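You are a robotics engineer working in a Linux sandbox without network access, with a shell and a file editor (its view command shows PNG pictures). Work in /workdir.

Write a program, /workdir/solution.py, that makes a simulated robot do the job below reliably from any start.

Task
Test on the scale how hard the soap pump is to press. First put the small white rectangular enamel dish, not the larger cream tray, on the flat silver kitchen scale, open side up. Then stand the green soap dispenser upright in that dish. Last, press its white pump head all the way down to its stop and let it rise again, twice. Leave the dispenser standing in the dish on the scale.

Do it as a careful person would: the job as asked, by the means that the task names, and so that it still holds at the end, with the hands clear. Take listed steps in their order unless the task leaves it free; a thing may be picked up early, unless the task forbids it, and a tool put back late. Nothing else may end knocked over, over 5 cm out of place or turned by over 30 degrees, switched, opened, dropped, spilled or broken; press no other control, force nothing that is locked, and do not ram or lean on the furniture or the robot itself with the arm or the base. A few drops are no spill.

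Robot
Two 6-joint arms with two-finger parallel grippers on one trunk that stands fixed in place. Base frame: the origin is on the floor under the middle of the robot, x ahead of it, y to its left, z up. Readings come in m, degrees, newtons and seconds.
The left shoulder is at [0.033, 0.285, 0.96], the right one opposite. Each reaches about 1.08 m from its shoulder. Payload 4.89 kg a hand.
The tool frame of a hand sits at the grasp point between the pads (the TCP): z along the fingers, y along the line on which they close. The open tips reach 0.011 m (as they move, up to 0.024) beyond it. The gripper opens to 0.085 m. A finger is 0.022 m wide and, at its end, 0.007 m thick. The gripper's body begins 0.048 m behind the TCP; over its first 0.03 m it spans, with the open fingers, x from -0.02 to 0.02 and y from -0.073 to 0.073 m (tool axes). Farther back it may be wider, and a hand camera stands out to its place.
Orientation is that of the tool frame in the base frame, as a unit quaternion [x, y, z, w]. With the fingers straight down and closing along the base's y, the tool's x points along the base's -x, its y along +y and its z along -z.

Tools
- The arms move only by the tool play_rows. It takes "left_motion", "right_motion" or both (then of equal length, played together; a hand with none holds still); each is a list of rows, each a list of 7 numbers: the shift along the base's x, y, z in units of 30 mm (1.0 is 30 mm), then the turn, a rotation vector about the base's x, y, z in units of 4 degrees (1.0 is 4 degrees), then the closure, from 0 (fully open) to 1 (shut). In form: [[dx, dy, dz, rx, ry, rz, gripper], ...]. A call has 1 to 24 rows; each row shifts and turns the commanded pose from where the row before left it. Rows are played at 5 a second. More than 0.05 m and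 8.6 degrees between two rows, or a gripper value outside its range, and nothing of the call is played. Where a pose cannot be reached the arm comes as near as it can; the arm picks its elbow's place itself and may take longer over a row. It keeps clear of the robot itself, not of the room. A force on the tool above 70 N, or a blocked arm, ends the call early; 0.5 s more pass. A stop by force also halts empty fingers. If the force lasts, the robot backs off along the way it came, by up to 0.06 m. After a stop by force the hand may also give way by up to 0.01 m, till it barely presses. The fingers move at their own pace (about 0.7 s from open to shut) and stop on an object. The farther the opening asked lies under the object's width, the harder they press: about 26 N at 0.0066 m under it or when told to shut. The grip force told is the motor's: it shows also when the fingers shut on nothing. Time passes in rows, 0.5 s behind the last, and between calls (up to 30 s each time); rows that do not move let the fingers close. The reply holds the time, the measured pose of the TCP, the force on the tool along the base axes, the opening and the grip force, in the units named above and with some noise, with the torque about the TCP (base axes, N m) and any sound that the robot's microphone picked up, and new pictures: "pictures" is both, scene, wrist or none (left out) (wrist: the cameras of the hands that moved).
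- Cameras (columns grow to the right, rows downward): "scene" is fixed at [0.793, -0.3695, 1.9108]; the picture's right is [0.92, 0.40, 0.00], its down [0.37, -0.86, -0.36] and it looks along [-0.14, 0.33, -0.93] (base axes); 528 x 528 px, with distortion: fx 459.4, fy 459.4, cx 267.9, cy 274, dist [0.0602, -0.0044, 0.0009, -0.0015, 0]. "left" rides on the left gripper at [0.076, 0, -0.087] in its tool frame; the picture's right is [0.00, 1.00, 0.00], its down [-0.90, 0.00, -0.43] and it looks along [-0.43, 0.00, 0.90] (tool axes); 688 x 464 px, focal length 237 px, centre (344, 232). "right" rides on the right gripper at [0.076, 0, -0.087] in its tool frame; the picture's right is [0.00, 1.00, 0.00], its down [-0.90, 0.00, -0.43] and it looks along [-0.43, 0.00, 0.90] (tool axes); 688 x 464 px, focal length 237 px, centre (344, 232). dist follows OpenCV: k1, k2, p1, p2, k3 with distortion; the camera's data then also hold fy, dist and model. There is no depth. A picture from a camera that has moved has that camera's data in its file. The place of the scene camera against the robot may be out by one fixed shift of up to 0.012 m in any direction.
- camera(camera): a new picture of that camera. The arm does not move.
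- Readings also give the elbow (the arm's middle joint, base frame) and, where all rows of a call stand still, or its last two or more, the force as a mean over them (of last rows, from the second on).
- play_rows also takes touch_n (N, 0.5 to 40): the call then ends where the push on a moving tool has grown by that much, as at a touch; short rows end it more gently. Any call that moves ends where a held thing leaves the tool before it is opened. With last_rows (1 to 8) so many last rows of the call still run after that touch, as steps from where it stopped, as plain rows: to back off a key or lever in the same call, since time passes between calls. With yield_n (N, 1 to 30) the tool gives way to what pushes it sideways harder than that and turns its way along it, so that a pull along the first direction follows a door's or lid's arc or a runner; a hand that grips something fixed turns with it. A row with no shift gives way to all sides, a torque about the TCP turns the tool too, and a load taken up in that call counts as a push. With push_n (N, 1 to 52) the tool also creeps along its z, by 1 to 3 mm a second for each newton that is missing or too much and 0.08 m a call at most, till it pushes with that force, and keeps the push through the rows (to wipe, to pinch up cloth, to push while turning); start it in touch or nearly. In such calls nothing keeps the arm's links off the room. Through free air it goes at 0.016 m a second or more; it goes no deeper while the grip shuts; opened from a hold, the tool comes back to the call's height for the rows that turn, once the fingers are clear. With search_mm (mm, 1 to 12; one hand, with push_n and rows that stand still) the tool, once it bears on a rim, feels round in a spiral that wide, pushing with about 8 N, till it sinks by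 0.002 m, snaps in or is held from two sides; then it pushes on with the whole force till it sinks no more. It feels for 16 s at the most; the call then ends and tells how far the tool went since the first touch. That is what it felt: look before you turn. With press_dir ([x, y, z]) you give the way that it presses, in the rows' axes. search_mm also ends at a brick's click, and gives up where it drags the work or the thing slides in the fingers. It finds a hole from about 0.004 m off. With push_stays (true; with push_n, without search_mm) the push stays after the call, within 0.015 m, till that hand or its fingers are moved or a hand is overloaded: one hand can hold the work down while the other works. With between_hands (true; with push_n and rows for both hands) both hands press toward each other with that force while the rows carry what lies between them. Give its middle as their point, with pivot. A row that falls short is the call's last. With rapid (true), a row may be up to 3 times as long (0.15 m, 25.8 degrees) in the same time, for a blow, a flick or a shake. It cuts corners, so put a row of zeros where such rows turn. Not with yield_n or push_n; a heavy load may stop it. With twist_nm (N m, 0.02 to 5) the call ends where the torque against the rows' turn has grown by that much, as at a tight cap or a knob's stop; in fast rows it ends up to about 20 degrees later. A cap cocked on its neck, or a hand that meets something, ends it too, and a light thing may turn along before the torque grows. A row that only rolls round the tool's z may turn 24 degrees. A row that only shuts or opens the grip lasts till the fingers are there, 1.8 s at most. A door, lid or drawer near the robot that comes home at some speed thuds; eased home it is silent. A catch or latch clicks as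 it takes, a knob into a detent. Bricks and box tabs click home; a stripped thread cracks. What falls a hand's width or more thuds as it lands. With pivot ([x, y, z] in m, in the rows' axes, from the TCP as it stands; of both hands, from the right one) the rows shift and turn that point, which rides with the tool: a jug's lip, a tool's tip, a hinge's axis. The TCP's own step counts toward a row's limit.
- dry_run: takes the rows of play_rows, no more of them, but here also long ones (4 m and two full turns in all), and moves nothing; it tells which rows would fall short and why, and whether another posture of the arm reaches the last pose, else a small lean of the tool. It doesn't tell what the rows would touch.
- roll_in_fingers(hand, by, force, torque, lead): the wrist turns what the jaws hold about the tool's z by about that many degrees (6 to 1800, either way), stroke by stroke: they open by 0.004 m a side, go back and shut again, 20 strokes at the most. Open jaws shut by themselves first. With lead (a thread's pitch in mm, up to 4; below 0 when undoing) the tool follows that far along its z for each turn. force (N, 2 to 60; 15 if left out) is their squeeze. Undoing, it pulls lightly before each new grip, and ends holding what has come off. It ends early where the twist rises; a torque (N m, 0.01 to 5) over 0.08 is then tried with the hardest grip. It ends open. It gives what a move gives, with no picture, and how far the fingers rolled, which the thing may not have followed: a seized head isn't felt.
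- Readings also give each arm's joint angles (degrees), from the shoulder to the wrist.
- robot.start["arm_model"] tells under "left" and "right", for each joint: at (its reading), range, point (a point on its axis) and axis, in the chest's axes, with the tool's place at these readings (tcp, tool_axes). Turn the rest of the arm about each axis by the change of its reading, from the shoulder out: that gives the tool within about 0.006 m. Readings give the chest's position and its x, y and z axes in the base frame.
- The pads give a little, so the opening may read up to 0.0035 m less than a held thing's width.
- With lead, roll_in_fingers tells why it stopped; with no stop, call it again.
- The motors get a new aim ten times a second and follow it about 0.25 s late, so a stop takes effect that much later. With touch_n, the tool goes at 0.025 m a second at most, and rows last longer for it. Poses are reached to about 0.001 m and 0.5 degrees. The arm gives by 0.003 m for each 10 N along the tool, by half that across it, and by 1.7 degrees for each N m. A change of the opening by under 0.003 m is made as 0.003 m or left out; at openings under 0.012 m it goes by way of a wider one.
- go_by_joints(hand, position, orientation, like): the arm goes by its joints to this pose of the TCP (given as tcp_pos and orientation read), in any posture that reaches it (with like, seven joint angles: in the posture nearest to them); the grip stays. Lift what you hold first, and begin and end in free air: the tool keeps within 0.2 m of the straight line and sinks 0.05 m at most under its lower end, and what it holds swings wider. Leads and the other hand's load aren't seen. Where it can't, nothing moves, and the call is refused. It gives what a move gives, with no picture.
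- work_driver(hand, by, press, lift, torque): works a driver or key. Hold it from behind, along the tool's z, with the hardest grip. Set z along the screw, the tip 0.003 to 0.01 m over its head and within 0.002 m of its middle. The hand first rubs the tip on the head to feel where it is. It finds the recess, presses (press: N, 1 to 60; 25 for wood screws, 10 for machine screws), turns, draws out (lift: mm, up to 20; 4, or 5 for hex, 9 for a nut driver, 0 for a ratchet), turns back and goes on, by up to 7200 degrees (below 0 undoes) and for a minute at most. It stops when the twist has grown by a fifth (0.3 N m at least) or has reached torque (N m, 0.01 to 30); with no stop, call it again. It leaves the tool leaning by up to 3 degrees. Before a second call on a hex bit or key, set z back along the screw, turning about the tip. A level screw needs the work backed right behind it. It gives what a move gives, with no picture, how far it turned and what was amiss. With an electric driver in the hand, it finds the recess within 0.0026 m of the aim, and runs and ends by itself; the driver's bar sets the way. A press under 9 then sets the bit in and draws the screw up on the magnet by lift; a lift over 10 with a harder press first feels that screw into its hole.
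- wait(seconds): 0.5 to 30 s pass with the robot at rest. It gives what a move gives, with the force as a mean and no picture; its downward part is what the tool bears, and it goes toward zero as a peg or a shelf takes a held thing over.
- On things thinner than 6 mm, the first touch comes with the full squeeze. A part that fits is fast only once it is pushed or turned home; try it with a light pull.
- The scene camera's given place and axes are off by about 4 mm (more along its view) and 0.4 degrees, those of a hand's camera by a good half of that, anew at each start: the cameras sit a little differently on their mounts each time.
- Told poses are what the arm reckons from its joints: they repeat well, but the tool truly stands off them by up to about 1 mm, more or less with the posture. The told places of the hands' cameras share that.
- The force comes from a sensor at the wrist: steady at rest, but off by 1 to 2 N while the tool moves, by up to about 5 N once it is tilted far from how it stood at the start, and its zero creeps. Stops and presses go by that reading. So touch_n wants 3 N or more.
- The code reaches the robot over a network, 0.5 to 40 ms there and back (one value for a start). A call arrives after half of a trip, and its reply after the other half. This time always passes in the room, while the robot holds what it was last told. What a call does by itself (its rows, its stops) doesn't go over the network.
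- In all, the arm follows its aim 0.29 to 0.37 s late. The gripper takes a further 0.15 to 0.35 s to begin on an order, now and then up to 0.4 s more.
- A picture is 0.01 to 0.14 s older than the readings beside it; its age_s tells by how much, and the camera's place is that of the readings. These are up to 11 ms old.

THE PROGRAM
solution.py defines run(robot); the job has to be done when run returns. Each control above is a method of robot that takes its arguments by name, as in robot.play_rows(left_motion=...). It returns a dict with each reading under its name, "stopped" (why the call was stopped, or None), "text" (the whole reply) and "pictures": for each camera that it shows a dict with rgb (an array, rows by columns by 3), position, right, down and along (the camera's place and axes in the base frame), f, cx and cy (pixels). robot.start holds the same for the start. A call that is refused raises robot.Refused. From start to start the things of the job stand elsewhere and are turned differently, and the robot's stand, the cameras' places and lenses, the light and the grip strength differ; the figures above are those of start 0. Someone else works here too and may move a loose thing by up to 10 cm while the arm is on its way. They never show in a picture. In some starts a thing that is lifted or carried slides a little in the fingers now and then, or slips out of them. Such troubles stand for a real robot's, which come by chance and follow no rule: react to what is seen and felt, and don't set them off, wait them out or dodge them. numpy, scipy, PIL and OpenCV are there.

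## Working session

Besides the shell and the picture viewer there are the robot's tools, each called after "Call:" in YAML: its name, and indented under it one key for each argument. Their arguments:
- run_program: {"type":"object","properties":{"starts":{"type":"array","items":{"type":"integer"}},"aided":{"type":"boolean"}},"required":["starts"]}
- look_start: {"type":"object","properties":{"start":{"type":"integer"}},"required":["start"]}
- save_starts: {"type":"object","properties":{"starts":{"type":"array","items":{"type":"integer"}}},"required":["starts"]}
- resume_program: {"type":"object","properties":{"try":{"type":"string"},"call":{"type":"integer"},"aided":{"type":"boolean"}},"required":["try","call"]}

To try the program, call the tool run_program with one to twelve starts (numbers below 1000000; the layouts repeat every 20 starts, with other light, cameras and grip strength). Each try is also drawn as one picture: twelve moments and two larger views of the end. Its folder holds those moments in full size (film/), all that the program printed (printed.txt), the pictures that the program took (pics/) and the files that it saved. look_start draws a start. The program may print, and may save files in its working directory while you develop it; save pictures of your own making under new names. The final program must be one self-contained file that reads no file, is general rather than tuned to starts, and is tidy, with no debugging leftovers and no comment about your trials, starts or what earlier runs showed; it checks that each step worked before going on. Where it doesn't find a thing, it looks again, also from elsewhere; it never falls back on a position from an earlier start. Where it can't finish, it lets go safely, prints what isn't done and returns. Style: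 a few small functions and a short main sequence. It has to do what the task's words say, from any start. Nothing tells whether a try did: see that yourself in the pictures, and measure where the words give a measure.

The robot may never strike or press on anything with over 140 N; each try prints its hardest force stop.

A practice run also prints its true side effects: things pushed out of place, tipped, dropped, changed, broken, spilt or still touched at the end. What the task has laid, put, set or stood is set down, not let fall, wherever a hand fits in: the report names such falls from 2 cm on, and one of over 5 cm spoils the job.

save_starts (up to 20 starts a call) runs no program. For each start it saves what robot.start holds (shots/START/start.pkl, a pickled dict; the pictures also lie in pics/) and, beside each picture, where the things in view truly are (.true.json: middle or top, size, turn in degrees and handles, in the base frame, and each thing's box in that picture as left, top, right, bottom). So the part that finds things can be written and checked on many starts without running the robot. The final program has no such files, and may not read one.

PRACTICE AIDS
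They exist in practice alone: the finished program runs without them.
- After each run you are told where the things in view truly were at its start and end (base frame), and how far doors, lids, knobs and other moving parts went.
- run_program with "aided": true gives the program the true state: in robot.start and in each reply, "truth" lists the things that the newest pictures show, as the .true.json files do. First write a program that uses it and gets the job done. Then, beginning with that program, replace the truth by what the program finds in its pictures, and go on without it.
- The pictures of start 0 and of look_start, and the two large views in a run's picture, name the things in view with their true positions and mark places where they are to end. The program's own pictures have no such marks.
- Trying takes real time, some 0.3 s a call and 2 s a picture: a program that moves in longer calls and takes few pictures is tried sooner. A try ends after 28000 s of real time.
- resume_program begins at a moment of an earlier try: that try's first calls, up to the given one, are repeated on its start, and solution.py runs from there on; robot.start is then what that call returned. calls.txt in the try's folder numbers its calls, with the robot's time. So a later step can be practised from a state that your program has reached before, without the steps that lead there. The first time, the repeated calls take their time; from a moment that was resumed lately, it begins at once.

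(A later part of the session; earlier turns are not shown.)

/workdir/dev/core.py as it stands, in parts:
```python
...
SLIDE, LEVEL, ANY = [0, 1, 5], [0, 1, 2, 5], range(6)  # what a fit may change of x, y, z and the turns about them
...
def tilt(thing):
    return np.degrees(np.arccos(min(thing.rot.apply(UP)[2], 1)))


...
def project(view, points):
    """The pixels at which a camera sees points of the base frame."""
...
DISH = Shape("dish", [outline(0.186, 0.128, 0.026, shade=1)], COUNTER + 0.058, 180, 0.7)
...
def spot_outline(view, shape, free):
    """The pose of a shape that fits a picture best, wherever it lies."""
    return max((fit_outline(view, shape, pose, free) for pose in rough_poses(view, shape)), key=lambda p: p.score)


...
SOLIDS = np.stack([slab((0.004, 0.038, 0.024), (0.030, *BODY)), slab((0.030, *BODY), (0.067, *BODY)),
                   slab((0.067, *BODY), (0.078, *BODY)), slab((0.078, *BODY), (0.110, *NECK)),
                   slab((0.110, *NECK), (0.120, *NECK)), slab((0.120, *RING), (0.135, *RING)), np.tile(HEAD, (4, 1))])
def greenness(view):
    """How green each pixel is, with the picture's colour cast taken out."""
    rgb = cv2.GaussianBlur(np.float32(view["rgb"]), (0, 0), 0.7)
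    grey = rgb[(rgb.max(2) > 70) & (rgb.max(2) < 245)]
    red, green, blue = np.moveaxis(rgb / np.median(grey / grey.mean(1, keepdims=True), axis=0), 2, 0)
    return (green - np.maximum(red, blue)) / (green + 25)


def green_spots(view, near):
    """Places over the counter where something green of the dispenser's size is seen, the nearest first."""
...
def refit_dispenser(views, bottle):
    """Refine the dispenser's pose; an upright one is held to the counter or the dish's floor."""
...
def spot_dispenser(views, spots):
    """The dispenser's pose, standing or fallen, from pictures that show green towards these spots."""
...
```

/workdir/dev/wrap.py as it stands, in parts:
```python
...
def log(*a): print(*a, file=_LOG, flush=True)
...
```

View /workdir/runs/011_start16/film.png

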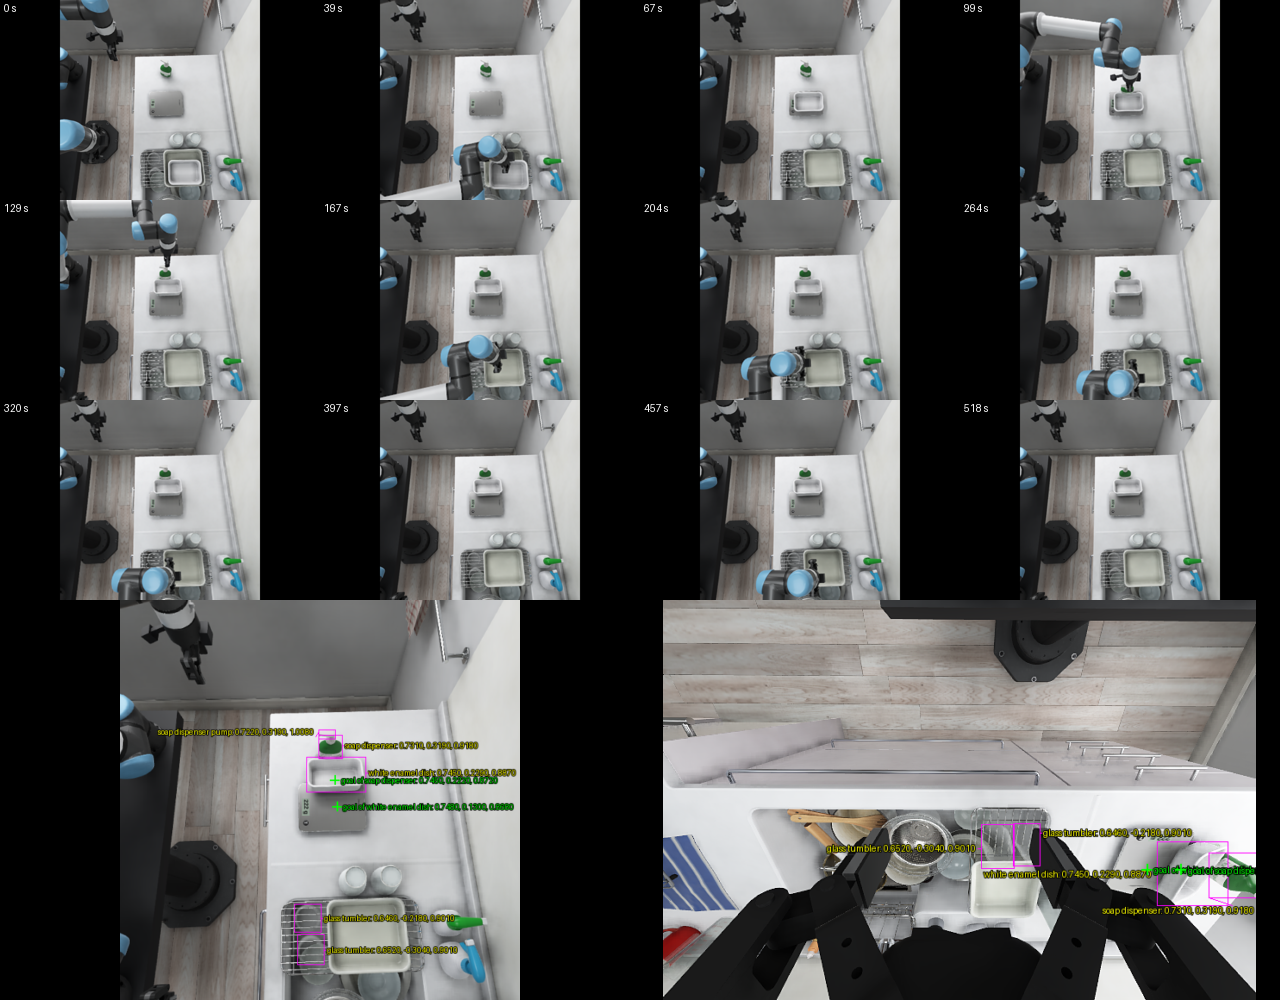

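```bash
cd /workdir/runs; for s in 19 21 18 20; do echo == $s; sed -n '/INJECT/,$p' 011_start$s/log.txt | grep -v " r \[\|pic right\|pic scene\|spot_outline" | head -19 | cut -c1-125; done; echo == 17;  tail -32 011_start17/log.txt | grep "ERR\|!!\|pic right" | cut -c1-125
python3 - <<'E'
import glob,re
for d in sorted(glob.glob('0[01][019]_*')):
    try:L=[l for l in open(d+'/log.txt') if ' pic ' in l]
    except: continue
    f=lambda l:re.search(r'B (\[.*?\])',l)[1]
    k=next((l for l in L if 'pic left' in l),L[0])
    if f(L[0])!=f(k):print('moved',d,f(L[0]),f(k))
E
```

```text
== 19
INJECT drop at share 0.34
 50 99s l [670, 170, 1078] F [0.5, -0.1, 0.1] g 0.0597   
 51 102s l [670, 170, 1078] F [0.6, -0.2, -0.2] g 0.0   
!!!! injected slip
 52 103s l [670, 170, 1078] F [0.9, -0.2, -0.1] g 0.0   
 53 106s l [400, 400, 1220] F [0.8, -0.6, -0.2] g 0.0853   
 59 119s l [672, 274, 1091] F [-0.1, -0.1, -1.0] g 0.0853   
 60 pic left B [0.709, 0.309, 0.874] 172.0 90 D [0.7, 0.078, 0.891] -89.0 0
 61 121s l [672, 174, 1090] F [0.5, 0.3, -0.7] g 0.0853   
 62 pic left B [0.709, 0.309, 0.874] 172.0 90 D [0.7, 0.078, 0.891] -89.0 0
      spot_dispenser bottle [707, 241, 857] h-2 t79 s0.62 ERR [3, 0, -3] y6 tt90
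 63 dry every row is in reach
 64 125s l [720, 400, 1070] F [0.0, 0.6, -0.7] g 0.0853   
 65 128s l [718, 400, 958] F [0.4, 0.2, 0.4] g 0.0853   
 66 pic left B [0.709, 0.309, 0.874] 172.0 90 D [0.7, 0.078, 0.891] -89.0 0
      refit_dispenser bottle [699, 240, 871] h-6 t86 s0.56 ERR [-1, -1, 2] y2 tt90
!!!! the dispenser has moved
 67 129s l [718, 400, 958] F [0.4, 0.2, 0.2] g 0.0853   
 68 132s l [718, 400, 1091] F [0.4, 0.5, -0.2] g 0.0853   
== 21
INJECT drop at share 0.31
 48 97s l [729, 205, 1078] F [1.2, -0.3, -0.2] g 0.0597   ['thud']
 49 99s l [729, 205, 1078] F [1.0, -0.4, -0.3] g 0.0   
!!!! injected slip
 50 100s l [729, 205, 1078] F [1.2, -0.3, -0.3] g 0.0   
 51 104s l [400, 399, 1219] F [1.3, -0.8, -0.7] g 0.0851   
 57 117s l [694, 342, 1090] F [1.3, 0.0, -0.2] g 0.0851   
 58 pic left B [0.754, 0.346, 0.874] 177.0 90 D [0.7, 0.129, 0.891] -90.0 0
 59 118s l [694, 241, 1090] F [1.0, 0.9, -0.2] g 0.0851   
 60 pic left B [0.754, 0.346, 0.874] 177.0 90 D [0.7, 0.129, 0.891] -90.0 0
      spot_dispenser bottle [755, 276, 865] h1 t85 s0.63 ERR [1, -2, -3] y4 tt90
 61 dry every row is in reach
 62 124s l [756, 444, 1070] F [0.3, 0.6, 1.0] g 0.0851   
 63 126s l [756, 444, 949] F [-0.1, 0.5, 1.0] g 0.0851   
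 64 pic left B [0.754, 0.346, 0.874] 177.0 90 D [0.7, 0.129, 0.891] -90.0 0
      refit_dispenser bottle [751, 275, 872] h-3 t87 s0.58 ERR [1, -2, 1] y0 tt90
!!!! the dispenser has moved
 65 127s l [756, 444, 949] F [-0.2, 0.3, 0.9] g 0.0851   
 66 130s l [756, 444, 1090] F [0.7, 1.8, 0.4] g 0.0851   
== 18
INJECT drop at share 0.67
 49 98s l [661, 118, 1077] F [0.3, -0.2, 0.2] g 0.06   
 50 100s l [661, 118, 1078] F [0.3, -0.3, 0.4] g 0.0236   
 51 103s l [646, 86, 1078] F [0.3, -0.3, -0.4] g 0.0231   
 52 106s l [647, 86, 1036] F [1.0, 0.3, 2.3] g 0.0231 {'touch_n': 4} stopped in row 12 (left hand): the force on the tool cha
 53 108s l [646, 85, 1034] F [0.2, 0.2, 0.3] g 0.0597   
 54 111s l [646, 85, 1094] F [0.4, -0.3, -0.3] g 0.0592   
 55 112s l [601, 83, 1091] F [0.6, -0.8, -0.8] g 0.0852   
 56 pic left B [0.658, 0.106, 0.94] 3.0 0 D [0.65, 0.081, 0.891] -89.0 0
 58 115s l [616, 158, 1090] F [-0.1, -0.5, -0.6] g 0.0852   
 59 pic left B [0.658, 0.106, 0.94] 3.0 0 D [0.65, 0.081, 0.891] -89.0 0
 60 117s l [616, 56, 1090] F [0.3, -0.6, -1.1] g 0.0852   
 61 pic left B [0.658, 0.106, 0.94] 3.0 0 D [0.65, 0.081, 0.891] -89.0 0
      spot_dispenser bottle [656, 104, 871] h2 t0 s0.88 ERR [-2, -2, 0] y-1 tt0
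!!!! the dispenser does not stand in the dish
 62 121s l [400, 400, 1219] F [0.0, -0.5, 0.2] g 0.0852   
 68 133s l [616, 157, 1090] F [0.1, -0.9, -0.6] g 0.0852   
 69 pic left B [0.658, 0.106, 0.94] 3.0 0 D [0.65, 0.081, 0.891] -89.0 0
 70 135s l [616, 57, 1090] F [0.5, -0.1, -1.0] g 0.0852   
== 20
INJECT drop at share 0.89
 74 146s l [687, 71, 1078] F [-0.2, 0.5, 0.1] g 0.0595   
 75 149s l [687, 71, 1078] F [-0.4, 0.6, -0.1] g 0.0   
!!!! injected slip
 76 150s l [687, 71, 1078] F [-0.2, 0.5, 0.3] g 0.0   
 77 154s l [401, 400, 1221] F [-0.3, 0.4, 0.9] g 0.0852   
 83 166s l [664, 158, 1089] F [-0.1, 0.5, 0.9] g 0.0852   
 84 pic left B [0.704, 0.092, 0.94] -10.0 0 D [0.699, 0.078, 0.891] -90.0 0
 85 168s l [664, 59, 1091] F [-0.1, 0.1, 0.3] g 0.0852   
 86 pic left B [0.704, 0.092, 0.94] -10.0 0 D [0.699, 0.078, 0.891] -90.0 0
      spot_dispenser bottle [704, 90, 871] h-11 t0 s0.90 ERR [0, -2, 0] y-1 tt0
 87 dry every row is in reach
 88 171s l [704, 90, 1090] F [-0.5, 0.2, 1.0] g 0.0852   
 89 172s l [703, 91, 1070] F [-0.3, 0.8, 0.7] g 0.0852   
 90 pic left B [0.704, 0.092, 0.94] -10.0 0 D [0.699, 0.078, 0.891] -90.0 0
      refit_dispenser bottle [704, 90, 871] h-11 t0 s0.85 ERR [0, -2, 0] y-1 tt0
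 91 174s l [703, 91, 1070] F [-0.2, 0.8, 0.8] g 0.0592   
 92 179s l [705, 91, 995] F [-0.5, 0.2, 1.0] g 0.0592 {'touch_n': 6}  
 93 181s l [705, 91, 995] F [-0.6, 0.9, 0.9] g 0.0304   
== 17
261 pic right B [0.744, 0.25, 0.918] 24.0 0 D [0.822, -0.388, 0.883] -92.0 0
264 pic right B [0.744, 0.25, 0.918] 24.0 0 D [0.822, -0.388, 0.883] -92.0 0
      fit_outline dish [815, -384, 928] h-3 t6 s0.55 ERR [-9, 3, 22] y-1 tt0
!!!! the dish has moved
      spot_outline dish [816, -382, 908] h-2 t0 s0.88 ERR [-6, 6, 2] y-0 tt0
269 pic right B [0.744, 0.25, 0.918] 24.0 0 D [0.822, -0.388, 0.883] -92.0 0
      spot_outline dish [815, -390, 926] h-1 t4 s0.86 ERR [-9, -2, 20] y1 tt0
      spot_outline scale [750, 33, 868] h-2 t0 s0.61 ERR [2, 3, 0] y-2 ttNone
272 pic right B [0.744, 0.25, 0.918] 24.0 0 D [0.822, -0.388, 0.883] -92.0 0
      spot_outline scale [748, 31, 866] h-0 t0 s0.83 ERR [0, 1, -2] y-0 ttNone
274 pic right B [0.744, 0.25, 0.918] 24.0 0 D [0.822, -0.388, 0.883] -92.0 0
276 pic right B [0.744, 0.25, 0.918] 24.0 0 D [0.822, -0.388, 0.883] -92.0 0
279 pic right B [0.744, 0.25, 0.918] 24.0 0 D [0.822, -0.388, 0.883] -92.0 0
      fit_outline dish [815, -384, 930] h-3 t6 s0.51 ERR [-9, 3, 24] y-1 tt0
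!!!! the dish has moved
```

```bash
cd /workdir/dev; cat > ov.py <<'E'
from core import *;from data import *
def draw(q,shape=None,p=None,zoom=1,im=None,col=(0,0,255)):
    im=cv2.resize(q['rgb'][...,::-1].copy(),None,fx=zoom,fy=zoom,interpolation=cv2.INTER_CUBIC) if im is None else im
    if shape is not None:
        for u in (project(q,p.pos+p.rot.apply(np.vstack(shape.parts)[:,:3]))+0.5)*zoom-0.5: cv2.circle(im,tuple(np.int32(np.round(u))),1,col,-1)
    elif p is not None:
        for s in SOLIDS: cv2.polylines(im,[cv2.convexHull(np.int32((project(q,p.pos+p.rot.apply(s))+0.5)*zoom))],True,col,1)
    return im
E
python3 - <<'E'
from ov import *
R='/workdir/runs/011_start'
ims=[]
q=rec(R+'17/rec_269_right.pkl');ims.append(draw(q,DISH,spot_outline(q,DISH,ANY)))
q=rec(R+'16/rec_065_right.pkl');ims.append(draw(q,DISH,spot_outline(q,DISH,ANY)))
q=rec(R+'16/rec_074_right.pkl');p=spot_outline(q,DISH,ANY);print(p.pos,tilt(p),p.score);ims.append(draw(q,DISH,p))
v=[rec(R+f'19/rec_0{k}_left.pkl') for k in (60,62,66)]
p=spot_dispenser(v[:2],[green_spots(x,[.7,.3])[0] for x in v[:2]])
ims+=[draw(v[0],None,p),draw(v[2],None,refit_dispenser(v[2:],p))]
ims.append(cv2.cvtColor(np.uint8(np.clip(greenness(v[0])/0.3,0,1)*255),cv2.COLOR_GRAY2BGR))
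cv2.imwrite('/tmp/a.png',np.vstack([np.hstack(ims[i:i+2]) for i in (0,2,4)]))
E
```

```text
[0.71213852 0.12155559 0.91363018] 4.952078332624018 0.4723302662588393
```

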